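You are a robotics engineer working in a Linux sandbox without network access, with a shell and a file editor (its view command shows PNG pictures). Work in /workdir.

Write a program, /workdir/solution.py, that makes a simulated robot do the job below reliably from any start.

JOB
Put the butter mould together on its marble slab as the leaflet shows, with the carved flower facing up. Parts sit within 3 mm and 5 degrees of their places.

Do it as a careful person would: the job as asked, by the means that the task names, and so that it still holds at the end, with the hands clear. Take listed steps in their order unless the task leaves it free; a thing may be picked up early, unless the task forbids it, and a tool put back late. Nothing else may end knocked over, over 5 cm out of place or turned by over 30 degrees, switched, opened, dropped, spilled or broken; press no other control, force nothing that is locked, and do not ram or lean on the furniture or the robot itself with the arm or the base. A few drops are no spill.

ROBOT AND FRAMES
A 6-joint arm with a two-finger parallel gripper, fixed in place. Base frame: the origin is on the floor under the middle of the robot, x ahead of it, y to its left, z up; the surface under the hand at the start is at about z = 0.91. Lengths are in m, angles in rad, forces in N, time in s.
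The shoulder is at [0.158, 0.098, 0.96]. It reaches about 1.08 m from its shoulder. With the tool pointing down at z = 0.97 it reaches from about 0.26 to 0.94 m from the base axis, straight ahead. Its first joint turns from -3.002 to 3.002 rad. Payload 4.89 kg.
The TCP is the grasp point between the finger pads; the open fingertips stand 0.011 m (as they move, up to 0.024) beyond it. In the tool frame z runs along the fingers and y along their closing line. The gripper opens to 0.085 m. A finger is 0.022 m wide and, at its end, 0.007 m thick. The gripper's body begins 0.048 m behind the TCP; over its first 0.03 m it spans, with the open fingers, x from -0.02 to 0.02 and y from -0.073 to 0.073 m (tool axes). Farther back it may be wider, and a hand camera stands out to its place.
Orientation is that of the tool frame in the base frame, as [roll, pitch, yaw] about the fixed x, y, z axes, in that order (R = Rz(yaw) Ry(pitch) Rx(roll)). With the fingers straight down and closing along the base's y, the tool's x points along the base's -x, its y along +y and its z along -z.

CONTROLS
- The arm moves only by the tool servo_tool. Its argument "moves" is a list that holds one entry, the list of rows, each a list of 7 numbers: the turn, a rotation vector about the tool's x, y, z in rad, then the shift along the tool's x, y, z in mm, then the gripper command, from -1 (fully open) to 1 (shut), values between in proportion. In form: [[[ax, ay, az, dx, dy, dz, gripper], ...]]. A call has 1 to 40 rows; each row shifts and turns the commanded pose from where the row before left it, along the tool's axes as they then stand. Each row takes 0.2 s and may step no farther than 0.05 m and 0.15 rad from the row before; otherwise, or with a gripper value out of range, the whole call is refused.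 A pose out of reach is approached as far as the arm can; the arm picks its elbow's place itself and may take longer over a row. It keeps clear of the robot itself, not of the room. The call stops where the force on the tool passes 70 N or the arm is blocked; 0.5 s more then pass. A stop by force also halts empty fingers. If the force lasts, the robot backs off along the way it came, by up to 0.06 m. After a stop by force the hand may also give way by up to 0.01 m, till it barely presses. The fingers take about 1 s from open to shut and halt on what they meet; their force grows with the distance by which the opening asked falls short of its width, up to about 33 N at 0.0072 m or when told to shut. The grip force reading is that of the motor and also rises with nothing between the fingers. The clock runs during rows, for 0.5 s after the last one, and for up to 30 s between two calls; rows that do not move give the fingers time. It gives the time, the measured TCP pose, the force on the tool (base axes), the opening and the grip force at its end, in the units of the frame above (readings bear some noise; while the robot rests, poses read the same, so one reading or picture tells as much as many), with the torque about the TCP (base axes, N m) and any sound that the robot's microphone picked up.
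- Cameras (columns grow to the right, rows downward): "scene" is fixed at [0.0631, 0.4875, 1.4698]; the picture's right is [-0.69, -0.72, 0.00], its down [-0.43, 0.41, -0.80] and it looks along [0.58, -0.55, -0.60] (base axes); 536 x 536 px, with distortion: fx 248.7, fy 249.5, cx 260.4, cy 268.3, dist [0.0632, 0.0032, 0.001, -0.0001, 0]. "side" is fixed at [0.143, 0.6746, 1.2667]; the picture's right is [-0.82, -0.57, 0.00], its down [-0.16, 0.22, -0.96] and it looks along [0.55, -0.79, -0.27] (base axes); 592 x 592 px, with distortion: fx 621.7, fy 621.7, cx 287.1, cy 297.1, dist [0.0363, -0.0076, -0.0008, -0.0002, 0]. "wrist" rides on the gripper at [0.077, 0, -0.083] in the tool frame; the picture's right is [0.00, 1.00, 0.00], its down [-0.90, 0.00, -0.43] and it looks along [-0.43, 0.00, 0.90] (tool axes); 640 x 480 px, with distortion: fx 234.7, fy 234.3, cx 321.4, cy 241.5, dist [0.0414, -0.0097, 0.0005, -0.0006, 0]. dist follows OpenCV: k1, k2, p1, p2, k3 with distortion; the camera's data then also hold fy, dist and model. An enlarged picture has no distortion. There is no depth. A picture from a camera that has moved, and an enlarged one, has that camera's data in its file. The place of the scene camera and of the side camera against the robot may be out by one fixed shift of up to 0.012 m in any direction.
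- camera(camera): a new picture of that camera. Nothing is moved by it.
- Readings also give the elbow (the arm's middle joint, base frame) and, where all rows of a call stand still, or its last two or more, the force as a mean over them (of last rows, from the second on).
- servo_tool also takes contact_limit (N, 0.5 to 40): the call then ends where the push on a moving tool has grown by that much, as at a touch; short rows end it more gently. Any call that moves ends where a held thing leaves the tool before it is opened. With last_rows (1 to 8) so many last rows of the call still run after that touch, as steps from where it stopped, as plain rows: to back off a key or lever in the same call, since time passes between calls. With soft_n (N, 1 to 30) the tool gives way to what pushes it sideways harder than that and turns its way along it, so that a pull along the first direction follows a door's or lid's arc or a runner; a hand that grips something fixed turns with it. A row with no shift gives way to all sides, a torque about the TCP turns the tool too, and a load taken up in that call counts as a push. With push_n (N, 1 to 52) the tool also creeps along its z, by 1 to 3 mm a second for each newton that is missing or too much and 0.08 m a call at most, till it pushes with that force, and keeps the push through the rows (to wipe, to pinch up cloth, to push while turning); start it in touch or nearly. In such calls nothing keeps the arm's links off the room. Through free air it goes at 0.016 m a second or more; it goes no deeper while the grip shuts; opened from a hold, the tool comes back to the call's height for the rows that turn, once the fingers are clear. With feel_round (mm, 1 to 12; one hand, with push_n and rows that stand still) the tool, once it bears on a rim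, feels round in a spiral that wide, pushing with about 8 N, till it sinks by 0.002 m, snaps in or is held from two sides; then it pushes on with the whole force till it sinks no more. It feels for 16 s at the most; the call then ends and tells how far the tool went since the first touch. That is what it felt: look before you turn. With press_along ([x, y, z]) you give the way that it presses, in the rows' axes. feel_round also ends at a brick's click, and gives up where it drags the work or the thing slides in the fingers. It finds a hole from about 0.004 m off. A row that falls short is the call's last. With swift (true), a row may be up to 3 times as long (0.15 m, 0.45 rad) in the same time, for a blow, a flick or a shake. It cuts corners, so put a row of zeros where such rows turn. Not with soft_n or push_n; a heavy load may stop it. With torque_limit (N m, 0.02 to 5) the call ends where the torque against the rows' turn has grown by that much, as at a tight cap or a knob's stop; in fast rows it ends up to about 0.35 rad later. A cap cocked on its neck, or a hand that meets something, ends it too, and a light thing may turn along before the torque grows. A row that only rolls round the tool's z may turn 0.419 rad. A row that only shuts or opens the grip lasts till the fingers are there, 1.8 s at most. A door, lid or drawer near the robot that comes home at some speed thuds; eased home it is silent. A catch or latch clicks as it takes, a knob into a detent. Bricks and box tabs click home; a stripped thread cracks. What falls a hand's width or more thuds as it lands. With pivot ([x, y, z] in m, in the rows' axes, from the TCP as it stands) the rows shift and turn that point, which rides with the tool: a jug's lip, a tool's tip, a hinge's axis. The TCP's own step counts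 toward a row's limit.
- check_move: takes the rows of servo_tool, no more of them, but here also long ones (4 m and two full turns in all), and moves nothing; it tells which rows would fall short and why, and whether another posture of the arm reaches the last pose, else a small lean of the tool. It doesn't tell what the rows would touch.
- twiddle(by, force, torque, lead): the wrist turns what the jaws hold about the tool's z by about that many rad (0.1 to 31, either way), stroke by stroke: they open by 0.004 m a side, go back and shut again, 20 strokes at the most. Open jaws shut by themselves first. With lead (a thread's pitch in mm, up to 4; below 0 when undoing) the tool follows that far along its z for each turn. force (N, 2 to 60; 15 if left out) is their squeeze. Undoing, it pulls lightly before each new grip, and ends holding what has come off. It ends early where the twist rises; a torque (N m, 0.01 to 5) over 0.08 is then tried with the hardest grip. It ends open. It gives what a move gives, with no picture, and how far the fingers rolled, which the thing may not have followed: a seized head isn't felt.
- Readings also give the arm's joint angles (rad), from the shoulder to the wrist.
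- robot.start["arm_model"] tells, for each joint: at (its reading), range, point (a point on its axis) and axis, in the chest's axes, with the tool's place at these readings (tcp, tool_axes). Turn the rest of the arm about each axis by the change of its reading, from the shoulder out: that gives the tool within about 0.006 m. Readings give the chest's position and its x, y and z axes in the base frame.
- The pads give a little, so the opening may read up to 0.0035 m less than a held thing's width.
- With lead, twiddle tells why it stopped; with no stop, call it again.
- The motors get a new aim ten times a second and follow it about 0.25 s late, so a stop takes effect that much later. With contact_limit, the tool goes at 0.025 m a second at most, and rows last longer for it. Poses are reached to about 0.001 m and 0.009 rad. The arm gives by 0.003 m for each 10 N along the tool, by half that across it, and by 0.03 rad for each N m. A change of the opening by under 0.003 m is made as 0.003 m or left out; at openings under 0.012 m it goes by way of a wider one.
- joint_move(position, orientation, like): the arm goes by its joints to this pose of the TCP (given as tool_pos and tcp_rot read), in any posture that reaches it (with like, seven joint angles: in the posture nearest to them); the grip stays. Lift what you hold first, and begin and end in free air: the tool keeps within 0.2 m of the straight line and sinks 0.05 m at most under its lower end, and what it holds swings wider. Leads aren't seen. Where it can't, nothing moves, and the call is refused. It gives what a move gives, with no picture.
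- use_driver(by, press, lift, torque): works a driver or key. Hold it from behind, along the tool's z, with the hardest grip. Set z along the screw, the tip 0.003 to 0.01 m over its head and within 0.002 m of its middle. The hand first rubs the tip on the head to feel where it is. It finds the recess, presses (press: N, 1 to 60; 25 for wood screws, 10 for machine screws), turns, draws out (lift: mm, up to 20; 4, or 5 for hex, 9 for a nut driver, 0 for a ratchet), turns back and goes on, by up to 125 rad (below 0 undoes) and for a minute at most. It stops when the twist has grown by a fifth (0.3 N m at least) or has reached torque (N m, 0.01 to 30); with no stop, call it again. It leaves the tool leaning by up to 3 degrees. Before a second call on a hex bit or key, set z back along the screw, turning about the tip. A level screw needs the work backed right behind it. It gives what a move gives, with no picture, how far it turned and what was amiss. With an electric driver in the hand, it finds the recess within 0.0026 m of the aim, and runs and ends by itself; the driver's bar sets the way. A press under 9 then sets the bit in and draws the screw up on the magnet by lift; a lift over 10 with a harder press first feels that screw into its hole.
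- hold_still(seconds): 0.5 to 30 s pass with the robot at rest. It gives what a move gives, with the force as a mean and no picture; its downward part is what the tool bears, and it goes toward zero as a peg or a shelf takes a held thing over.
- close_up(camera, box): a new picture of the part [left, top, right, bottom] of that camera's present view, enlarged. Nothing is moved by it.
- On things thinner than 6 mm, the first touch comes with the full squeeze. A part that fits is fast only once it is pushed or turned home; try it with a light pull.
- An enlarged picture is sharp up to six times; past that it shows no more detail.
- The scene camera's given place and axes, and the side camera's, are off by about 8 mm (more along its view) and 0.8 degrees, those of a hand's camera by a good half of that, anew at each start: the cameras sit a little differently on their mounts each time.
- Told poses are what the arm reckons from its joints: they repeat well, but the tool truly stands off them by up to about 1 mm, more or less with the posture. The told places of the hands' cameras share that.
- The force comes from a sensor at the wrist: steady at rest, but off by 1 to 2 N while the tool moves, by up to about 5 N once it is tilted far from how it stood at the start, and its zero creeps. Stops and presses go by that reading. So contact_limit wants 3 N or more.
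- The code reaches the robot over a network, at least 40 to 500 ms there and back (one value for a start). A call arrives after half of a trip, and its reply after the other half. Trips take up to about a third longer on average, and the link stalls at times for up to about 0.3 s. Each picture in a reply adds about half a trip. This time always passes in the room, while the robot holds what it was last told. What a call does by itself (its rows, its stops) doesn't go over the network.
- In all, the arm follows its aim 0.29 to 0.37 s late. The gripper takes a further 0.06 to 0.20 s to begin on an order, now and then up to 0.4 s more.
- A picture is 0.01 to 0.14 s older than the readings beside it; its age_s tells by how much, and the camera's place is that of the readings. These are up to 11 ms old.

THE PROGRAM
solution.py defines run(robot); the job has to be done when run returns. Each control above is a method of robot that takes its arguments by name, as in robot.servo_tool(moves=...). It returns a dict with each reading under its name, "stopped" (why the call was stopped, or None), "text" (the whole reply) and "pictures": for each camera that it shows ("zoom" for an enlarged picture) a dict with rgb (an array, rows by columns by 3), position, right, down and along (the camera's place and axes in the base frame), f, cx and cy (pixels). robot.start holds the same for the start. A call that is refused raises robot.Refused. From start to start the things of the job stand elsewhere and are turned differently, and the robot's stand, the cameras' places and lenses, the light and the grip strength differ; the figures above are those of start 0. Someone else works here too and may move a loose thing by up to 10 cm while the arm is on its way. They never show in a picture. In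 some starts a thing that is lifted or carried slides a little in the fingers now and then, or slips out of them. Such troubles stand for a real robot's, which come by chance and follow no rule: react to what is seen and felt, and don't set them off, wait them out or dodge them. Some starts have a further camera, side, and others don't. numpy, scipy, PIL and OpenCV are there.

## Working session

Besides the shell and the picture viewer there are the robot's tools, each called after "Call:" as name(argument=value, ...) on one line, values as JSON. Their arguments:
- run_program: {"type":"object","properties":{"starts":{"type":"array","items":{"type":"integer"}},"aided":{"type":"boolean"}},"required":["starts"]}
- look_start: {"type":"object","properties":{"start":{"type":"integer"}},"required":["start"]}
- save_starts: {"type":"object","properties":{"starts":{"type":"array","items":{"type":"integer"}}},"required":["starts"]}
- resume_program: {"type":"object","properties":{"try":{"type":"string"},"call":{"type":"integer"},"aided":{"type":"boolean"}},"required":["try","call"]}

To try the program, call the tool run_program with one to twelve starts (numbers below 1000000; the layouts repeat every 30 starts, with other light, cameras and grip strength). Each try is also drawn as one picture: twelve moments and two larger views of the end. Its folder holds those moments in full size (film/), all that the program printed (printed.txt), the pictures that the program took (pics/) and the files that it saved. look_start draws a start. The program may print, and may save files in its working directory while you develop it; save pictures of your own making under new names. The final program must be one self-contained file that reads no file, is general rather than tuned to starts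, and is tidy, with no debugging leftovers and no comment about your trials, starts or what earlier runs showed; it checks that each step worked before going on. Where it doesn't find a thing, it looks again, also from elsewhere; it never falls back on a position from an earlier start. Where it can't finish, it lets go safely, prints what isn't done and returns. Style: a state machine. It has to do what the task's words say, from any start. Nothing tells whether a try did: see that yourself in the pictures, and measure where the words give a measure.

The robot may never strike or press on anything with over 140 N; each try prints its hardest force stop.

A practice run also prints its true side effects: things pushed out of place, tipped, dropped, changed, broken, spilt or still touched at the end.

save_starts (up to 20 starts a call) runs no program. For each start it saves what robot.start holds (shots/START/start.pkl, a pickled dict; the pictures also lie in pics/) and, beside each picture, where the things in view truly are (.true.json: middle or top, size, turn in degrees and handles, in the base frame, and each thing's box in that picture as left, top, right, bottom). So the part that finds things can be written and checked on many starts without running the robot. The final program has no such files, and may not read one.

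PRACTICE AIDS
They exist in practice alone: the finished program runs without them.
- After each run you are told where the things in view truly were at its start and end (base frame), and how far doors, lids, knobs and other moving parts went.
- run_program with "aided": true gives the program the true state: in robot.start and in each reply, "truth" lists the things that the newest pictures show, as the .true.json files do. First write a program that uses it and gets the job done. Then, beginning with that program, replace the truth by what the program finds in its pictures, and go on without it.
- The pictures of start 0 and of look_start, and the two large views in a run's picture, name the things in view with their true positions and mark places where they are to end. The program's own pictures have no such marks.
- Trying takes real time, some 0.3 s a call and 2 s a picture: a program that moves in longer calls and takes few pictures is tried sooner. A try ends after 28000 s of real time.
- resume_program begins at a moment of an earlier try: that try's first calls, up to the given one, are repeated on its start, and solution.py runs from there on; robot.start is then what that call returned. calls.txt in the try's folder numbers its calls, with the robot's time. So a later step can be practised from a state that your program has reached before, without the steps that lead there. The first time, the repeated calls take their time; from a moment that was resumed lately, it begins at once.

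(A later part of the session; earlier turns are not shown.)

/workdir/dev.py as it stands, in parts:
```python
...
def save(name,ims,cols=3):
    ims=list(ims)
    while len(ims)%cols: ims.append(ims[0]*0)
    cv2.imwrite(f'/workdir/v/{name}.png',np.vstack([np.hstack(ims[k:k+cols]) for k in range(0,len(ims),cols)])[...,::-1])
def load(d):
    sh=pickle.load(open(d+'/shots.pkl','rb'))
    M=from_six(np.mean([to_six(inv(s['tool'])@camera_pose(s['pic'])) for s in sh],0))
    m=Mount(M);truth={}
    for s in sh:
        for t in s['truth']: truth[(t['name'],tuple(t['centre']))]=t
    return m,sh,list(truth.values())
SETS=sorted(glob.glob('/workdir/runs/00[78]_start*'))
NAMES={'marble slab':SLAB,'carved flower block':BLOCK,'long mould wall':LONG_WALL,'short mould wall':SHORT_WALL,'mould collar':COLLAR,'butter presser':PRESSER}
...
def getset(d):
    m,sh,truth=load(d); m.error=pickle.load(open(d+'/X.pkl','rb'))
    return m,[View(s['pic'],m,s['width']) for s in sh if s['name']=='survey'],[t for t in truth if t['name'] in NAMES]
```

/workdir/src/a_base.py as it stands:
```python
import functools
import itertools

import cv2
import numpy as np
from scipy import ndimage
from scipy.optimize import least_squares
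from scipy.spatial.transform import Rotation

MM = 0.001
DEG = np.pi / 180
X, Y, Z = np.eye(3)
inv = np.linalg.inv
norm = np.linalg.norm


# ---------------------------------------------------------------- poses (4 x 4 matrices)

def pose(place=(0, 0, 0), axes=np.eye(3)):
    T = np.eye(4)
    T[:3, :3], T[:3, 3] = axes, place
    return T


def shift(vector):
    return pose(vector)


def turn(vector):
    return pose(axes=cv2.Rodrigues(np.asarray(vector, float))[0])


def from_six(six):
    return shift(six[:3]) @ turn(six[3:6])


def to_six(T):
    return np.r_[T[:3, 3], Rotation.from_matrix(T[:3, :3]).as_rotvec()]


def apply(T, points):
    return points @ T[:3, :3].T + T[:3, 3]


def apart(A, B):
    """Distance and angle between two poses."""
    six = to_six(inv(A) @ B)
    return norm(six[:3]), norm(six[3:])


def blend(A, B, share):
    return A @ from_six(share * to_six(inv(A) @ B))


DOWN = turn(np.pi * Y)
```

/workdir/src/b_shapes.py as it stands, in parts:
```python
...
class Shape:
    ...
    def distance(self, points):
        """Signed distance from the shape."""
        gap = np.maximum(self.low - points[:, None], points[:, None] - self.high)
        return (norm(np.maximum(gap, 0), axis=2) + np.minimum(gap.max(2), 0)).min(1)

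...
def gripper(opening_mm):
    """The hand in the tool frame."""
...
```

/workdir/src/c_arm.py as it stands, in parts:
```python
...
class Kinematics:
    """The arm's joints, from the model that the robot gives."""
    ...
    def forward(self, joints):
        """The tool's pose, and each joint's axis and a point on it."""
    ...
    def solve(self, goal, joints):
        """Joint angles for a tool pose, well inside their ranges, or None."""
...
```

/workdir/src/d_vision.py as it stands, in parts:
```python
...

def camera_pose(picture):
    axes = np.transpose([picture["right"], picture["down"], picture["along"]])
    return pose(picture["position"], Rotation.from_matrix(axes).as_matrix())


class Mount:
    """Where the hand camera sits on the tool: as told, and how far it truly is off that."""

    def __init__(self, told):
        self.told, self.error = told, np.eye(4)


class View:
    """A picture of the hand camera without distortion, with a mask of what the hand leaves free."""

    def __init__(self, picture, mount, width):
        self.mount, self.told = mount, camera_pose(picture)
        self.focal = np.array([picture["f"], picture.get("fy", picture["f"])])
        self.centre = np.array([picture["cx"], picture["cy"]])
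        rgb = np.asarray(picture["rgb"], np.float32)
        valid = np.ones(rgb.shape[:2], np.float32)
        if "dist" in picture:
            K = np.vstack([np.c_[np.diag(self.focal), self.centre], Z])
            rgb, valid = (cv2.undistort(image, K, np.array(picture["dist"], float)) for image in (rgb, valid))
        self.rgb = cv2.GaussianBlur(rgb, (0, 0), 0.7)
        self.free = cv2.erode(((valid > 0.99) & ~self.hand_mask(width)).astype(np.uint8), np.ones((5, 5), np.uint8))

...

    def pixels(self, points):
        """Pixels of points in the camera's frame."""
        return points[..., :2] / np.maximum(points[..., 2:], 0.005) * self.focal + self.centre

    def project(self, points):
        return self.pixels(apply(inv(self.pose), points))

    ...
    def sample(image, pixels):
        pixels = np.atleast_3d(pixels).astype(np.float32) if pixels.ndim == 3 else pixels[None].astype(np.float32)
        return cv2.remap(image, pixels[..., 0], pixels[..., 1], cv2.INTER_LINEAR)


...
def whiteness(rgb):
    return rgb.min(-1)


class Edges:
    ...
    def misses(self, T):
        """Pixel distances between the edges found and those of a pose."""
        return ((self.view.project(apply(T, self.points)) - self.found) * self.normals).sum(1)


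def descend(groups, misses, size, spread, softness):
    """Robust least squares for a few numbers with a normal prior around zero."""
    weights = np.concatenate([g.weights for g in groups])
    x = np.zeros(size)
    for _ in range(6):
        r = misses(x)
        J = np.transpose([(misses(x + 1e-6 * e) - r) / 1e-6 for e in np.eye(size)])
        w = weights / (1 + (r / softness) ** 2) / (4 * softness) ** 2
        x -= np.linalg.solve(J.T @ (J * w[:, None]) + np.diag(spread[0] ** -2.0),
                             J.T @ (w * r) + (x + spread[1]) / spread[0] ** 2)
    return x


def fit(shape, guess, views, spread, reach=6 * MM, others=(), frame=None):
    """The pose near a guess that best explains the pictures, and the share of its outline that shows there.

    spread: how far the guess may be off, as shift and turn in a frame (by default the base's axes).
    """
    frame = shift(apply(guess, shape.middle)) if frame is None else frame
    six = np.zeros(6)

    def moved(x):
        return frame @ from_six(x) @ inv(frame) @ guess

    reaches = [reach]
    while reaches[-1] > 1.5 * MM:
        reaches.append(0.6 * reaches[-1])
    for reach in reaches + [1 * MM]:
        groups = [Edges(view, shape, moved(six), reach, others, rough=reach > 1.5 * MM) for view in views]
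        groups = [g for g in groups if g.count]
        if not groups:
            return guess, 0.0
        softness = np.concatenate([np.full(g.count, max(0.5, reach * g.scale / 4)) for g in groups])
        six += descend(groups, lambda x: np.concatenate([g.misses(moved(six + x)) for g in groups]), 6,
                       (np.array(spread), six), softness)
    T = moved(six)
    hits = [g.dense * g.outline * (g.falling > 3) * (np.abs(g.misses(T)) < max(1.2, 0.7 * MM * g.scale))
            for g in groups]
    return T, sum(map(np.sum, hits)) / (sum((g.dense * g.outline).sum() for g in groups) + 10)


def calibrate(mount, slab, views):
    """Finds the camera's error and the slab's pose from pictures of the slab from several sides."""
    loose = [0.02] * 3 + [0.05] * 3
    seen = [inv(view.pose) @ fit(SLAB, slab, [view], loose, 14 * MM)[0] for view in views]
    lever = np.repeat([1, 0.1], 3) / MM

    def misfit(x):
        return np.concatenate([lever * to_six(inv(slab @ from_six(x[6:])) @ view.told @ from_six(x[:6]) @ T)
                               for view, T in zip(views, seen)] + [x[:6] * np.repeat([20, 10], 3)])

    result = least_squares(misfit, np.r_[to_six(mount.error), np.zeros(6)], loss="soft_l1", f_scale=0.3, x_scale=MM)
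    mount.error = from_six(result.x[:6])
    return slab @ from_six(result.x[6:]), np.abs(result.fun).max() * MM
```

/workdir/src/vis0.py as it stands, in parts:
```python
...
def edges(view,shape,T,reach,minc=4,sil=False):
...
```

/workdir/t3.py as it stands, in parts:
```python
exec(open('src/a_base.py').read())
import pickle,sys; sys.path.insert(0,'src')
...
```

```bash
cd /workdir && python3 - <<'EOF'
import re
s=open('src/d_vision.py').read()
s=s.replace('''class Mount:
    """Where the hand camera sits on the tool: as told, and how far it truly is off that."""

    def __init__(self, told):
        self.told, self.error = told, np.eye(4)
''','''class Mount:
    """Where the hand camera sits on the tool, as told and how far it truly is off that, and its white."""

    def __init__(self, told):
        self.told, self.error, self.white = told, np.eye(4), np.full(3, WHITE)

    def balance(self, views):
        colours = np.concatenate([view.rgb[::2, ::2][view.free[::2, ::2] > 0] for view in views])
        bright = whiteness(colours) > np.percentile(whiteness(colours), 99)
        self.white = self.white * np.median(colours[bright], 0) / WHITE
''')
s=s.replace('''def camera_pose(picture):''','''WHITE = 210.0


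def camera_pose(picture):''')
s=s.replace('''        rgb = np.asarray(picture["rgb"], np.float32)
''','''        rgb = (picture["rgb"] * (WHITE / mount.white)).astype(np.float32)
''')
open('src/d_vision.py','w').write(s)
EOF
cat > src/e_find.py <<'EOF'


# ---------------------------------------------------------------- finding things on the counter

COUNTER, BOARD = 0.91, 0.01
CELL = 2 * MM
GRID = np.stack(np.meshgrid(np.arange(0.24, 1.06, CELL), np.arange(-0.6, 0.56, CELL), 0, indexing="ij"), -1)[:, :, 0]
UP_X, UP_Y, UP_Z = turn(-np.pi / 2 * Y), turn(-np.pi / 2 * X), np.eye(4)


def ramp(values, low, high):
    return np.clip((values - low) / (high - low), 0, 1)


def marble(rgb):
    return ramp(whiteness(rgb) / WHITE, 0.55, 0.8)


def pale(rgb):
    red, green, blue = cv2.split(rgb)
    return ramp((green - blue) / WHITE, 0.08, 0.18) * ramp(green / (red + 1), 0.7, 0.79)


def brown(rgb):
    red, green, blue = cv2.split(rgb)
    return ramp((green - blue) / WHITE, 0.06, 0.11) * ramp(green / (red + 1), 0.8, 0.75)


LOOKS = {SLAB: (marble, [UP_Z]), BLOCK: (brown, [UP_Z, UP_Y, UP_X]), COLLAR: (brown, [UP_Z]), PRESSER: (pale, [UP_Z]),
         LONG_WALL: (pale, [UP_Z, UP_Y, UP_X]), SHORT_WALL: (pale, [UP_Z, UP_Y, UP_X])}


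def from_above(views, images, level):
    """For each cell of the grid at a height: the sum of what the images show there, and how many show it."""
    total = count = 0
    for view, image in zip(views, images):
        pixels = view.project(GRID + level * Z)
        seen = view.sample(view.free, pixels)
        total, count = total + view.sample(image, pixels) * seen, count + seen
    return total, count


def standing(shape, rotation):
    """A shape turned, with its middle over the origin and its foot at height zero."""
    T = rotation @ shift(-shape.middle)
    return shift(-apply(T, shape.skin)[:, 2].min() * Z) @ T


def candidates(shape, views):
    """Rough poses at which the pictures agree on a top face of the shape's outline and colour, best first."""
    colour, rests = LOOKS[shape]
    images, found = [colour(view.rgb) for view in views], []
    for rest in (standing(shape, rotation) for rotation in rests):
        top = apply(rest, shape.points)[:, 2].max()
        half = int(norm(apply(rest, shape.points)[:, :2], axis=1).max() / CELL) + 5
        patch = np.mgrid[-half:half + 1, -half:half + 1, :1].reshape(3, -1).T * CELL + (top - MM) * Z
        face = (shape.distance(apply(inv(rest), patch)) < 0).reshape(2 * half + 1, -1)
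        ring = ndimage.binary_dilation(face, iterations=4) & ~ndimage.binary_dilation(face)
        kernel = (face / face.sum() - ring / ring.sum()).astype(np.float32)
        angles = np.arange(0, 180, 5)
        kernels = [cv2.warpAffine(kernel, cv2.getRotationMatrix2D((half, half), float(a), 1), kernel.shape)
                   for a in angles]
        for floor in (COUNTER, COUNTER + BOARD):
            total, count = from_above(views, images, floor + top)
            layer = ((total / (count + 0.3)) ** 2).astype(np.float32)
            scores = np.array([cv2.filter2D(layer, -1, k) for k in kernels])
            best = scores.max(0)
            for i, j in np.argwhere((best == ndimage.maximum_filter(best, 11)) & (best > 0.15)):
                yaw = angles[scores[:, i, j].argmax()] * DEG
                found.append((best[i, j], shift(GRID[i, j] + floor * Z) @ turn(yaw * Z) @ rest))
    return sorted(found, key=lambda item: -item[0])
EOF
python3 - <<'EOF'
s=open('/workdir/dev.py').read()
s=s.replace('''    return m,[View(''','''    m.balance([View(s['pic'],m,s['width']) for s in sh if s['name']=='survey'])
    return m,[View(''')
s+='''
def match(shape,T,truth):
    c=apply(T,shape.middle)
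    ts=[t for t in truth if NAMES[t['name']] is shape]
    if not ts: return None
    t=min(ts,key=lambda t:norm(c-t['centre']))
    yaw=t['yaw']*DEG+(np.pi/2 if shape is SHORT_WALL else 0)
    dy=(np.degrees(np.arctan2(T[1,0],T[0,0])-yaw)+90)%180-90
    return (c-t['centre'])/MM,dy,np.degrees(np.arccos(T[2,2])),t['tilt']
LABEL={v:k for k,v in NAMES.items()}
'''
open('/workdir/dev.py','w').write(s)
EOF
cat > t8.py <<'EOF'
exec(open('dev.py').read())
for name in sys.argv[1:]:
    d=[s for s in SETS if s.endswith('start'+name)][0]
    m,vs,truth=getset(d); print('==',name)
    for shape in LOOKS:
        t=time.time();c=candidates(shape,vs);t1=time.time()
        print(LABEL[shape],len(c),round(t1-t,1))
        for sc,T in c[:6]:
            t=time.time();T2,s2=fit(shape,T,vs,[.01]*3+[.15]*3,8*MM)
            e=match(shape,T2,truth)
            print('   %.2f %.2f'%(sc,s2),e[0].round(1),np.round(e[1:],1),round(time.time()-t,1))
EOF
python3 t8.py 3 12
```

```text
== 3
marble slab 34 0.7
   0.77 0.94 [-1.8  1.5 -1.2] [0.1 0.2 0. ] 0.2
   0.53 0.94 [-1.8  1.5 -1.2] [0.1 0.2 0. ] 0.2
   0.40 0.55 [-46.5  -7.3  -0.9] [0.2 0.2 0. ] 0.2
   0.40 0.51 [42.8 10.3 -1.2] [0.1 0.1 0. ] 0.2
   0.28 0.36 [  5.8 -37.2  -1.4] [0.2 0.2 0. ] 0.2
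   0.28 0.33 [-9.5 40.4 -1.3] [0.1 0.4 0. ] 0.2
carved flower block 66 2.5
   0.70 0.88 [-1.3  1.3 -0.3] [0.2 0.3 0. ] 0.1
   0.61 0.88 [-1.3  1.3 -0.4] [0.2 0.3 0. ] 0.1
   0.46 0.56 [12.8  3.3 16.1] [ 1.1 96.6  0. ] 0.1
   0.37 0.56 [12.7  2.7 15.9] [ 1.1 96.3  0. ] 0.1
   0.35 0.35 [ 13.4 -11.6   3.6] [ 1.  93.3  0. ] 0.1
   0.29 0.18 [ 102.  -791.1   30.1] [ 6.3 89.9  0. ] 0.0
mould collar 13 0.9
   0.42 0.89 [-1.5  1.7 -0.7] [-0.4  0.2  0. ] 0.1
   0.42 0.89 [-1.5  1.7 -0.7] [-0.4  0.2  0. ] 0.1
   0.21 0.52 [ 15.8 -11.6  -0.4] [-0.5  0.   0. ] 0.1
   0.20 0.30 [  4.2 -40.5  -1.8] [89.7  1.1  0. ] 0.1
   0.20 0.30 [  4.1 -40.5  -1.4] [89.7  1.   0. ] 0.1
   0.19 0.36 [40.7  7.2 -1.5] [89.4  0.9  0. ] 0.1
butter presser 18 0.8
   0.74 0.80 [-2.1  0.9  0.3] [0.2 1.9 0. ] 0.1
   0.68 0.79 [-2.1  1.   0.2] [0.3 1.9 0. ] 0.1
   0.46 0.45 [  91.2 -485.   -11.9] [57.6  3.   0. ] 0.1
   0.46 0.50 [  98.  -475.6   -3.1] [56.6  3.1  0. ] 0.1
   0.46 0.40 [  59.8 -464.7  -11.6] [56.7  3.2  0. ] 0.1
   0.45 0.54 [  66.2 -454.6   -2.5] [57.5  2.4  0. ] 0.1
long mould wall 82 2.7
   0.52 0.20 [-101.1  320.7  -27.9] [74.8 89.7  7. ] 0.1
   0.51 0.49 [14.2 -8.2 -6.9] [ -0.6 100.2  99. ] 0.1
   0.50 0.65 [-1.5  1.8 -6.9] [ -0.6 100.1  99. ] 0.1
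   0.50 0.45 [-17.   11.7  -6.9] [ -0.7 100.2  99. ] 0.1
   0.49 0.20 [-101.1  320.7  -27.4] [74.7 90.6  7. ] 0.1
   0.47 0.68 [-3.   5.4 -1.8] [-0.4  7.4  7. ] 0.1
short mould wall 111 2.4
   0.66 0.72 [-3.2  1.3  1.1] [55.8 90.3  0. ] 0.1
   0.64 0.92 [-1.   0.5 -1.1] [0.1 0.9 0. ] 0.1
   0.64 0.80 [0.9 0.1 1.5] [-70.1  89.4   0. ] 0.1
   0.62 0.82 [-2.4  0.8 -1.4] [-0.6  1.1  0. ] 0.1
   0.60 0.43 [-86.6 -38.2  -2.9] [67.4 91.   0. ] 0.1
   0.59 0.62 [-57.6 -30.8   0.6] [18.   6.7  0. ] 0.1
== 12
marble slab 35 0.7
   0.81 0.90 [ 1.5  1.2 -1.2] [0.4 0.1 0. ] 0.2
   0.49 0.90 [ 1.5  1.2 -1.2] [0.4 0.1 0. ] 0.2
   0.42 0.54 [39. 27. -1.] [0.5 0.2 0. ] 0.2
   0.42 0.55 [-36.  -24.5  -1.2] [0.4 0.1 0. ] 0.2
   0.30 0.35 [ 23.9 -31.6  -1.2] [0.5 0.7 0. ] 0.2
   0.28 0.37 [-20.9  33.9  -1.4] [0.4 0.3 0. ] 0.2
carved flower block 122 2.4
   0.65 0.88 [ 1.   0.8 -1.3] [-0.2  0.3  0. ] 0.1
   0.63 0.88 [ 1.   0.9 -1.4] [-0.2  0.3  0. ] 0.1
   0.40 0.16 [335.  -37.5  37. ] [37.5 88.   0. ] 0.1
   0.36 0.23 [310.6 -68.2  43.5] [80.7 88.6  0. ] 0.1
   0.35 0.36 [ -9.3 -35.1  15.9] [-0.3 88.3  0. ] 0.1
   0.34 0.26 [318.3 -86.7  31.4] [13.3 89.4  0. ] 0.1
mould collar 26 0.9
   0.68 0.90 [ 1.1  0.7 -0.7] [0.2 6.  6. ] 0.2
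   0.50 0.90 [ 1.1  0.7 -0.7] [0.2 6.  6. ] 0.2
   0.33 0.55 [12.4 -4.2 -0.7] [0.2 6.1 6. ] 0.2
   0.32 0.47 [-18.6   9.4  -1.2] [0.2 6.1 6. ] 0.2
   0.29 0.38 [-14.4  40.    2.2] [-89.8   6.    6. ] 0.2
   0.29 0.34 [40.6 15.8  1.7] [-89.7   5.6   6. ] 0.2
butter presser 5 0.8
   0.62 0.94 [ 0.5  1.7 -0.6] [-0.3  1.   0. ] 0.1
   0.56 0.94 [ 0.6  1.7 -0.7] [-0.3  0.8  0. ] 0.1
   0.32 0.43 [ 120.3 -885.7    1.5] [24.5  2.7  0. ] 0.0
   0.25 0.35 [ 29.1 -18.6  -1.5] [-90.    1.9   0. ] 0.1
   0.23 0.19 [ 114.  -890.7  -10.3] [27.4  0.9  0. ] 0.0
long mould wall 44 2.7
   0.64 0.76 [ 0.9  1.1 -0.4] [-0.   0.1  0. ] 0.1
   0.63 0.74 [-0.7 -3.1 -0.7] [0.2 0.3 0. ] 0.1
   0.44 0.30 [-172.8  273.2  -31.1] [-82.3  88.4   0. ] 0.1
   0.43 0.50 [-17.3   0.4  -1.9] [1.  0.8 0. ] 0.1
   0.43 0.75 [ 0.9  1.1 -0.6] [-0.   0.1  0. ] 0.1
   0.42 0.59 [-33.6  -1.8  19.1] [86.8 90.1  0. ] 0.1
short mould wall 62 2.4
   0.68 0.55 [-110.8 -183.9  -10.4] [-30.3   2.    0. ] 0.1
   0.68 0.69 [-161.1 -157.7  -10.1] [-29.5   0.9   0. ] 0.1
   0.67 0.53 [-144.8 -165.7  -10.4] [-31.5   0.1   0. ] 0.1
   0.64 0.57 [13.4 27.5  0.9] [-2.1  1.9  0. ] 0.1
   0.64 0.79 [1.1 0.7 0. ] [0.5 0.5 0. ] 0.1
   0.61 0.60 [-25.7  26.8  -0.4] [-2.4  1.4  0. ] 0.1
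```

```bash
cd /workdir && cat > t9.py <<'EOF'
exec(open('dev.py').read())
np.set_printoptions(precision=3)
st=pickle.load(open('shots/0/start.pkl','rb'))
k=Kinematics(st);q0=np.array(st['joint angles'])[k.used]
print(k.limits)
q=k.solve(shift([.7,0,1.0])@DOWN,q0);T,ax,pts=k.forward(q);print(q,'\n',ax,'\n',pts)
for lean in(0,15,30,45):
  for z in(.93,.97,1.06,1.12,1.2,1.25):
    r=.6
    while k.solve(shift([r+.005,0,z])@turn(-lean*DEG*Y)@DOWN,q0) is not None: r+=.005
    r2=.5
    while k.solve(shift([r2-.005,0,z])@turn(-lean*DEG*Y)@DOWN,q0) is not None and r2>0.1: r2-=.005
    print(lean,z,round(r2,3),round(r,3),end=' | ')
  print()
t=time.time()
for i in range(100):k.solve(shift([.7,.1,1.0])@turn(.01*i*Z)@DOWN,q0)
print((time.time()-t)*10,'ms')
EOF
python3 t9.py; cat runs/009_start0/printed.txt | head -40
```

```text
[[-2.967  2.967]
 [-1.658  1.955]
 [ 0.035  2.862]
 [-1.152  4.765]
 [-2.967  2.967]
 [-3.054  3.054]]
[-0.211  0.364  1.506  1.869  1.571 -0.211] 
 [[ 0.     0.     1.   ]
 [ 0.209  0.978  0.   ]
 [ 0.209  0.978 -0.   ]
 [-0.209 -0.978 -0.   ]
 [-0.978  0.209 -0.   ]
 [ 0.     0.    -1.   ]] 
 [[ 0.06  -0.     0.96 ]
 [ 0.089  0.135  0.96 ]
 [ 0.209 -0.025  1.357]
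 [ 0.576 -0.103  1.242]
 [ 0.602  0.021  1.242]
 [ 0.7    0.     1.142]]
0 0.93 0.305 0.945 | 0 0.97 0.195 0.935 | 0 1.06 0.195 0.9 | 0 1.12 0.195 0.865 | 0 1.2 0.195 0.815 | 0 1.25 0.195 0.775 | 
15 0.93 0.405 1.015 | 15 0.97 0.345 1.005 | 15 1.06 0.26 0.97 | 15 1.12 0.26 0.945 | 15 1.2 0.26 0.9 | 15 1.25 0.26 0.86 | 
30 0.93 0.495 1.07 | 30 0.97 0.465 1.065 | 30 1.06 0.315 1.04 | 30 1.12 0.315 1.015 | 30 1.2 0.315 0.975 | 30 1.25 0.315 0.945 | 
45 0.93 0.5 1.11 | 45 0.97 0.5 1.11 | 45 1.06 0.465 1.09 | 45 1.12 0.365 1.075 | 45 1.2 0.365 1.04 | 45 1.25 0.365 1.015 | 
1.348283290863037 ms
0.085 0.0852 0.0 7.3
0.06 0.0604 0.0 11.0
0.026 0.0264 0.0 14.6
0.012 0.0124 0.0 18.2
```

```bash
cd /workdir && python3 - <<'EOF'
s=open('src/d_vision.py').read()
old=s[s.index('        self.free = cv2.erode'):s.index('    def pixels(self')]
new='''        hand = self.cover(gripper(round(width / MM)), self.tool)
        self.free = cv2.erode(((valid > 0.99) & ~hand).astype(np.uint8), np.ones((5, 5), np.uint8))

    @property
    def pose(self):
        return self.told @ self.mount.error

    @property
    def tool(self):
        return self.told @ inv(self.mount.told)

    def cover(self, shape, T):
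        """The pixels that a shape takes up."""
        mask = np.zeros(self.rgb.shape[:2], np.uint8)
        for low, high in zip(shape.low, shape.high):
            corners = apply(inv(self.pose) @ T, np.array(list(itertools.product(*zip(low, high)))))
            if corners[:, 2].min() > 0.01:
                cv2.fillConvexPoly(mask, cv2.convexHull(self.pixels(corners).astype(np.int32)), 1)
        return mask > 0

'''
s=s.replace(old,new)
open('src/d_vision.py','w').write(s)
s=open('src/e_find.py').read()
s+='''

def about(point, rotation):
    return shift(point) @ turn(rotation) @ shift(-np.asarray(point))


LOOKALIKES = {LONG_WALL: [about(0.033 * Z, np.pi * axis) for axis in (X, Y, Z)],
              SHORT_WALL: [about(0.033 * Z, np.pi / 2 * Y)]}
ROUGH = [0.01] * 3 + [0.15] * 3


def identify(shape, guess, views, others, reach):
    """Like fit, but also tries the ways round that look much alike."""
    T, score = fit(shape, guess, views, ROUGH, reach, others)
    fits = [fit(shape, T @ flip, views, ROUGH, 5 * MM, others) for flip in LOOKALIKES.get(shape, [])]
    return max([(T, score)] + fits, key=lambda item: item[1])


def gap(shape, T, other, place):
    """The distance between two shapes; below zero they overlap."""
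    between = inv(place) @ T
    if norm(apply(between, shape.middle) - other.middle) > (norm(shape.size) + norm(other.size)) / 2 + 0.03:
        return 0.03
    return min(other.distance(apply(between, shape.skin)).min(), shape.distance(apply(inv(between), other.skin)).min())


def search(shape, views, count, others):
    """The poses of up to so many things of a shape that stand clear of those already found."""
    def clear(T, things):
        return all(other.distance(apply(inv(place) @ T, core(shape))).min() > 0 for other, place in things)

    guesses = itertools.islice((T for _, T in candidates(shape, views) if clear(T, others)), 8 * count)
    found = []
    for T, score in sorted((identify(shape, T, views, others, 8 * MM) for T in guesses), key=lambda item: -item[1]):
        if score > 0.5 and len(found) < count and clear(T, [*others, *found]):
            found.append((shape, T)); SC.append(score)
    return [T for _, T in found]


SC = []
def core(shape):
    """Points a little inside a shape's edges."""
    return shape.points - 4 * MM * (shape.faces_a + shape.faces_b)


class Ground:
    """A map of the counter: where it is bare, where boards lie on it, and where tall things stand."""

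    TOP = COUNTER + 0.23

    def __init__(self, views, things):
        kinds = []
        for view in views:
            red, green, blue = cv2.split(view.rgb / WHITE)
            unknown = ~ndimage.binary_dilation(np.any([view.cover(*thing) for thing in things], 0), iterations=4)
            board = (blue > 1.15 * red + 0.01) & (green < 0.55)
            wood = (green < 0.85 * red) & (green - blue < 0.085) & (green < 0.5)
            other = self.closed(unknown & ~board & ~wood & (green > 0.13), 17)
            kinds.append(np.float32([unknown & wood & ~other, unknown & board & ~other, unknown & ~other, other]))
        wood, board, low, other = (from_above(views, images, COUNTER)[0] for images in zip(*kinds))
        board = self.closed(self.opened(board > np.maximum(wood, 0.5), 5), 13)
        self.bare = self.opened(self.closed(wood > 0.5, 5) & ~board, 5)
        tall = self.opened((low < 0.5) & (other > 0.5), 11) & np.maximum.accumulate(self.bare, 0)
        self.level = COUNTER + BOARD * ndimage.binary_dilation(board, iterations=2)
        self.room = ndimage.distance_transform_edt(~tall) * CELL

    @staticmethod
    def closed(mask, size):
        return ndimage.minimum_filter(ndimage.maximum_filter(mask, size), size)

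    @staticmethod
    def opened(mask, size):
        return ndimage.maximum_filter(ndimage.minimum_filter(mask, size), size)

    @staticmethod
    def cells(points):
        index = np.round((points[:, :2] - GRID[0, 0, :2]) / CELL).astype(int)
        return tuple(np.clip(index, 0, np.array(GRID.shape[:2]) - 1).T)

    def height(self, points):
        return points[:, 2] - self.level[self.cells(points)]

    def distance(self, points):
        """How far points are from the tall things."""
        return np.hypot(self.room[self.cells(points)], np.maximum(points[:, 2] - self.TOP, 0))
'''
open('src/e_find.py','w').write(s)
EOF
cat > t8.py <<'EOF'
exec(open('dev.py').read())
ims=[]
for d in SETS:
    if sys.argv[1:] and d.split('start')[1] not in sys.argv[1:]: continue
    m,vs,truth=getset(d); print('==',d[-8:]);things=[];t=time.time()
    for shape,n in((SLAB,1),(COLLAR,1),(BLOCK,1),(PRESSER,1),(LONG_WALL,2),(SHORT_WALL,2)):
        SC.clear();Ts=search(shape,vs,n,things)
        if len(Ts)<n: print('   MISSING',LABEL[shape])
        for T,sc in zip(Ts,SC):
            things.append((shape,T));e=match(shape,T,truth)
            if e and (sc<.75 or norm(e[0])>4 or abs(e[1])>2 or abs(e[2]-e[3])>3): print('  ',LABEL[shape],'%.2f'%sc,e[0].round(1),np.round(e[1:],1))
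    g=Ground(vs,things);print(round(time.time()-t))
    im=np.dstack([(g.room==0)*255,g.bare*120,(g.level>.915)*255]).astype(np.uint8)
    for s,T in things: im[g.cells(apply(T,s.skin))]=255
    ims.append(cv2.resize(im,None,fx=.8,fy=.8,interpolation=cv2.INTER_AREA))
save('a',ims,4)
EOF
python3 t8.py
```

```text
== 7_start2
   long mould wall 0.87 [-2.3 -0.   0.5] [ -0.5 179.7   0. ]
   long mould wall 0.85 [-1.4 -1.2  0.6] [ -0.5 179.3   0. ]
23
== 7_start3
   long mould wall 0.89 [-2.   0.5 -1.6] [ -0.4 172.7   7. ]
   long mould wall 0.72 [-1.9  1.1 -1.9] [-0.6 79.7 99. ]
24
== 8_start0
   long mould wall 0.85 [-1.8 -2.3 -0.1] [  0.  179.5   0. ]
23
== _start11
   short mould wall 0.80 [-0.5  0.8  4.2] [-0.   0.1  0. ]
24
== _start12
   long mould wall 0.86 [ 1.6  1.  -0.4] [  0.  179.3   0. ]
   short mould wall 0.87 [1.3 0.5 0.6] [-56.9  89.8   0. ]
   short mould wall 0.82 [-0.5 -0.   2.1] [-54.   89.3   0. ]
23
== _start14
   long mould wall 0.86 [ 0.7  0.5 -0.5] [  0.1 179.6   0. ]
   long mould wall 0.73 [-2.  -0.1 -1.4] [-1.4  6.6  0. ]
   short mould wall 0.62 [ 2.3  1.6 -0.6] [-37.9  92.2   0. ]
22
== _start15
   long mould wall 0.80 [-1.8 -0.5 -0.8] [  0.5 173.4   0. ]
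24
== _start20
   long mould wall 0.84 [-0.3 -1.3 -0.1] [ -0.6 178.7   0. ]
   long mould wall 0.83 [-3.1 -0.1  0.1] [ -0.7 179.9   0. ]
24
== _start22
   long mould wall 0.86 [-0.4 -0.8 -0.4] [  0.1 179.5   0. ]
   long mould wall 0.84 [-0.5 -1.  -0. ] [ -0.7 179.8   0. ]
23
== _start24
   long mould wall 0.84 [-0.8 -0.9 -1. ] [ -0.3 179.9   0. ]
   long mould wall 0.78 [-2.8 -1.  -2. ] [-0.4  6.3  0. ]
24
== _start25
   long mould wall 0.85 [-0.1 -1.9  0.2] [  0.  179.6   0. ]
   long mould wall 0.76 [ 1.4 -1.9  0.4] [ -0.2 176.4   0. ]
24
== _start31
   long mould wall 0.93 [-1.1  0.1  0.2] [  0.1 179.7   0. ]
   long mould wall 0.89 [-1.5  0.4  0.3] [  0.4 179.6   0. ]
   short mould wall 0.86 [ 1.5  0.9 -0.6] [48.6 89.8  0. ]
24
== 8_start4
   long mould wall 0.80 [-1.6 -2.3  0.1] [-0.4 95.1 84. ]
   long mould wall 0.79 [-4.  -1.8  0.3] [  0.1 175.2   0. ]
22
== 8_start8
   carved flower block 0.82 [1.4 1.9 0.4] [-1.1  6.2  0. ]
   long mould wall 0.76 [ 2.5  0.2 -1.7] [ -0.1 171.9   8. ]
   long mould wall 0.66 [-1.  -0.9 -2.7] [ -0.5 179.5   0. ]
22
```

View /workdir/v/a.png

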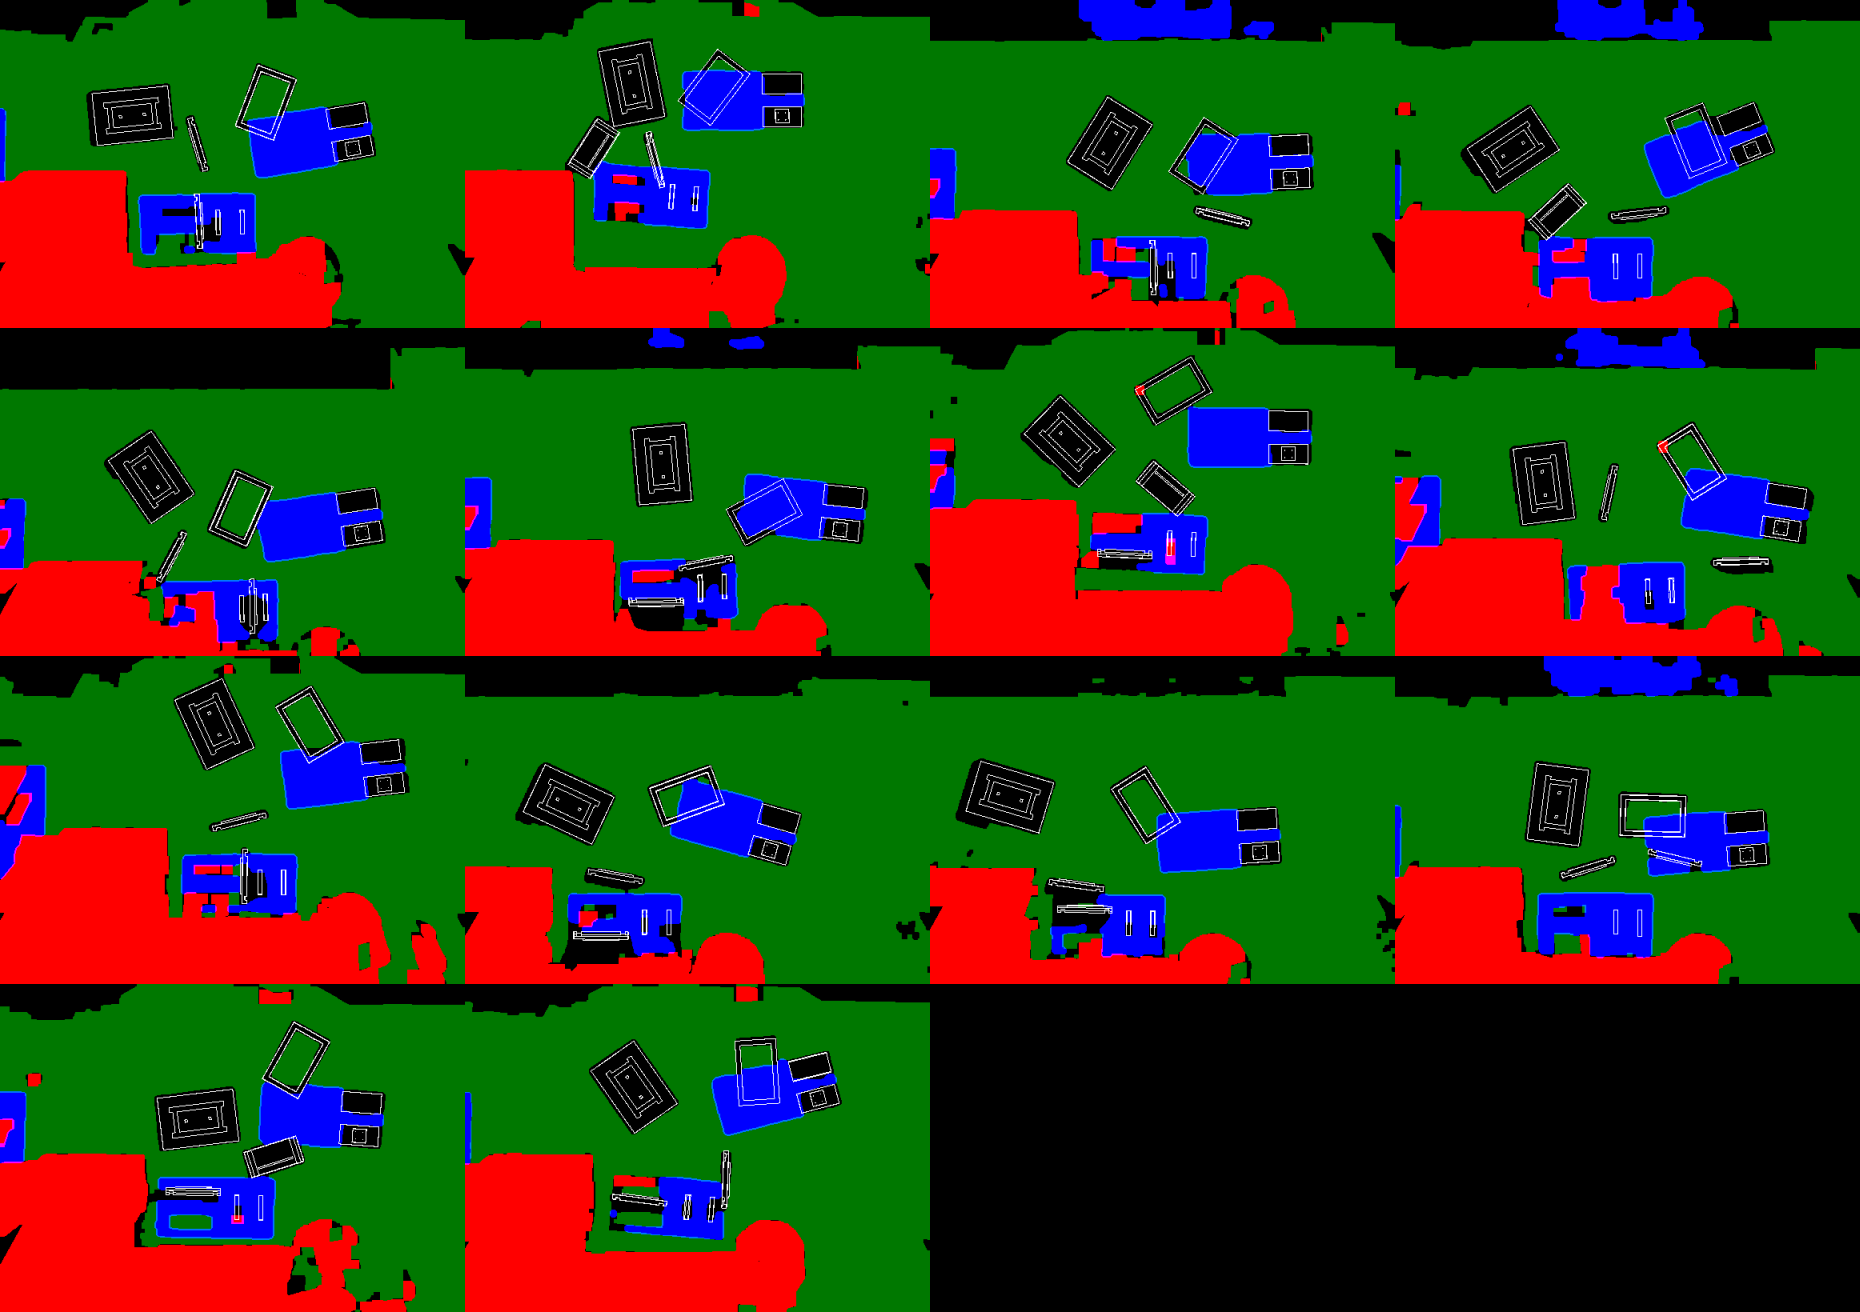

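```bash
cd /workdir && python3 - <<'EOF'
s=open('src/e_find.py').read()
old=s[s.index('            other = self.closed(unknown'):s.index('        self.level =')]
new='''            other = self.closed(unknown & ~board & ~wood & (green > 0.13), 27)
            kinds.append(np.float32([unknown & wood & ~other, unknown & board, unknown & ~other, other]))
        wood, board, low, other = (from_above(views, images, COUNTER)[0] for images in zip(*kinds))
        past = from_above(views, [images[2] for images in kinds], COUNTER + 0.06)[0]
        board = self.closed(self.opened(board > np.maximum(wood, 0.5), 5), 21)
        self.bare = self.opened(self.closed(wood > 0.5, 5) & ~board, 5)
        tall = self.opened((low + past < 0.5) & (other > 0.5), 19) & np.maximum.accumulate(self.bare, 0)
'''
s=s.replace(old,new).replace('np.arange(0.24, 1.06, CELL)','np.arange(0.24, 1.1, CELL)')
s=s.replace('''    T, score = fit(shape, guess, views, ROUGH, reach, others)
    fits = [fit(shape, T @ flip, views, ROUGH, 5 * MM, others) for flip in LOOKALIKES.get(shape, [])]
    return max([(T, score)] + fits, key=lambda item: item[1])
''','''    first = fit(shape, guess, views, ROUGH, reach, others)
    fits = [fit(shape, first.pose @ flip, views, ROUGH, 5 * MM, others) for flip in LOOKALIKES.get(shape, [])]
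    return max([first] + fits, key=lambda found: found.evidence)
''')
old=s[s.index('    for T, score in sorted((identify'):s.index('def core(')]
new='''    for best in sorted((fit(shape, T, views, ROUGH, 8 * MM, others) for T in guesses), key=lambda f: -f.share):
        if best.share > 0.45 and len(found) < count and clear(best.pose, [*others, *found]):
            found.append((shape, identify(shape, best.pose, views, others, 4 * MM).pose)); SC.append(best.share)
    return [T for _, T in found]


SC = []
'''
s=s.replace(old,new)
open('src/e_find.py','w').write(s)
s=open('src/d_vision.py').read()
s=s.replace("            return guess, 0.0\n","            return Fit(guess, 0.0, 0.0)\n")
old=s[s.index("    hits = [g.dense"):s.index("def calibrate")]
new='''    hit, dense, outline = (np.concatenate(column) for column in zip(*((g.hits(T), g.dense, g.outline) for g in groups)))
    return Fit(T, (dense * outline) @ hit / (dense @ outline + 10), dense @ (hit - 0.4))


'''
s=s.replace(old,new)
s=s.replace('''

def descend(''','''
    def hits(self, T):
        """Whether each edge shows where a pose puts it."""
        plain = np.where(self.outline & (self.falling > 3), 1, ramp(self.strength, 6, 16))
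        return plain * (np.abs(self.misses(T)) < max(1.2, 0.7 * MM * self.scale))


def descend(''')
s=s.replace('''WHITE = 210.0

''','''WHITE = 210.0
Fit = collections.namedtuple("Fit", "pose share evidence")

''')
s=s.replace("loose, 14 * MM)[0] for","loose, 14 * MM).pose for")
open('src/d_vision.py','w').write(s)
s=open('src/a_base.py').read()
s=s.replace("import functools","import collections\nimport functools")
open('src/a_base.py','w').write(s)
EOF
python3 t8.py
```

```text
== 7_start2
   long mould wall 0.84 [-1.4 -1.2  0.6] [ -0.5 179.3   0. ]
   long mould wall 0.74 [-2.3 -0.1  0.4] [-0.5  0.3  0. ]
19
== 7_start3
   long mould wall 0.72 [-2.   0.6 -1.6] [-0.4  7.3  7. ]
   long mould wall 0.68 [-1.8  1.3 -1.8] [ -0.6 100.3  99. ]
   short mould wall 0.92 [ 1.  -0.1  1.4] [-75.   90.6   0. ]
18
== 8_start0
   long mould wall 0.86 [-1.7 -2.3 -0.1] [  0.  179.5   0. ]
18
== _start11
   long mould wall 0.72 [-0.1  0.7  0.3] [-0.4  0.4  0. ]
   short mould wall 0.81 [-0.6  0.8  4.7] [-0.   0.2  0. ]
19
== _start12
   long mould wall 0.76 [ 1.6  1.  -0.4] [  0.  179.3   0. ]
   short mould wall 0.87 [0.5 0.4 2.8] [-13.7  89.1   0. ]
18
== _start14
   long mould wall 0.67 [-2.  -0.1 -1.3] [-1.4  6.6  0. ]
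   short mould wall 0.68 [ 1.8  1.4 -1.1] [-23.1  86.4   0. ]
18
== _start15
   long mould wall 0.74 [-1.9 -0.5 -0.8] [  0.5 173.4   0. ]
   long mould wall 0.73 [ 0.9 -1.  -0.4] [-0.5 93.2 93. ]
19
== _start20
   short mould wall 0.85 [ 0.5 -1.5  2.8] [-41.5  88.9   0. ]
19
== _start22
   long mould wall 0.65 [-0.4 -1.1 -0.4] [-0.   0.4  0. ]
19
== _start24
   long mould wall 0.61 [-2.9 -1.  -2. ] [ -0.3 173.7   0. ]
19
== _start25
   long mould wall 0.75 [ 1.4 -1.9  0.4] [ -0.2 176.4   0. ]
19
== _start31
   short mould wall 0.86 [ 1.5  0.9 -0.4] [46.3 89.8  0. ]
19
== 8_start4
   long mould wall 0.80 [-4.9 -1.7  0.2] [0.  6.9 0. ]
   long mould wall 0.71 [-1.4 -2.2  0.2] [-0.4 84.2 84. ]
19
== 8_start8
   carved flower block 0.82 [1.3 1.9 0.6] [-1.2  6.7  0. ]
   long mould wall 0.75 [-1.2 -0.6 -2.2] [-0.3  0.4  0. ]
19
```

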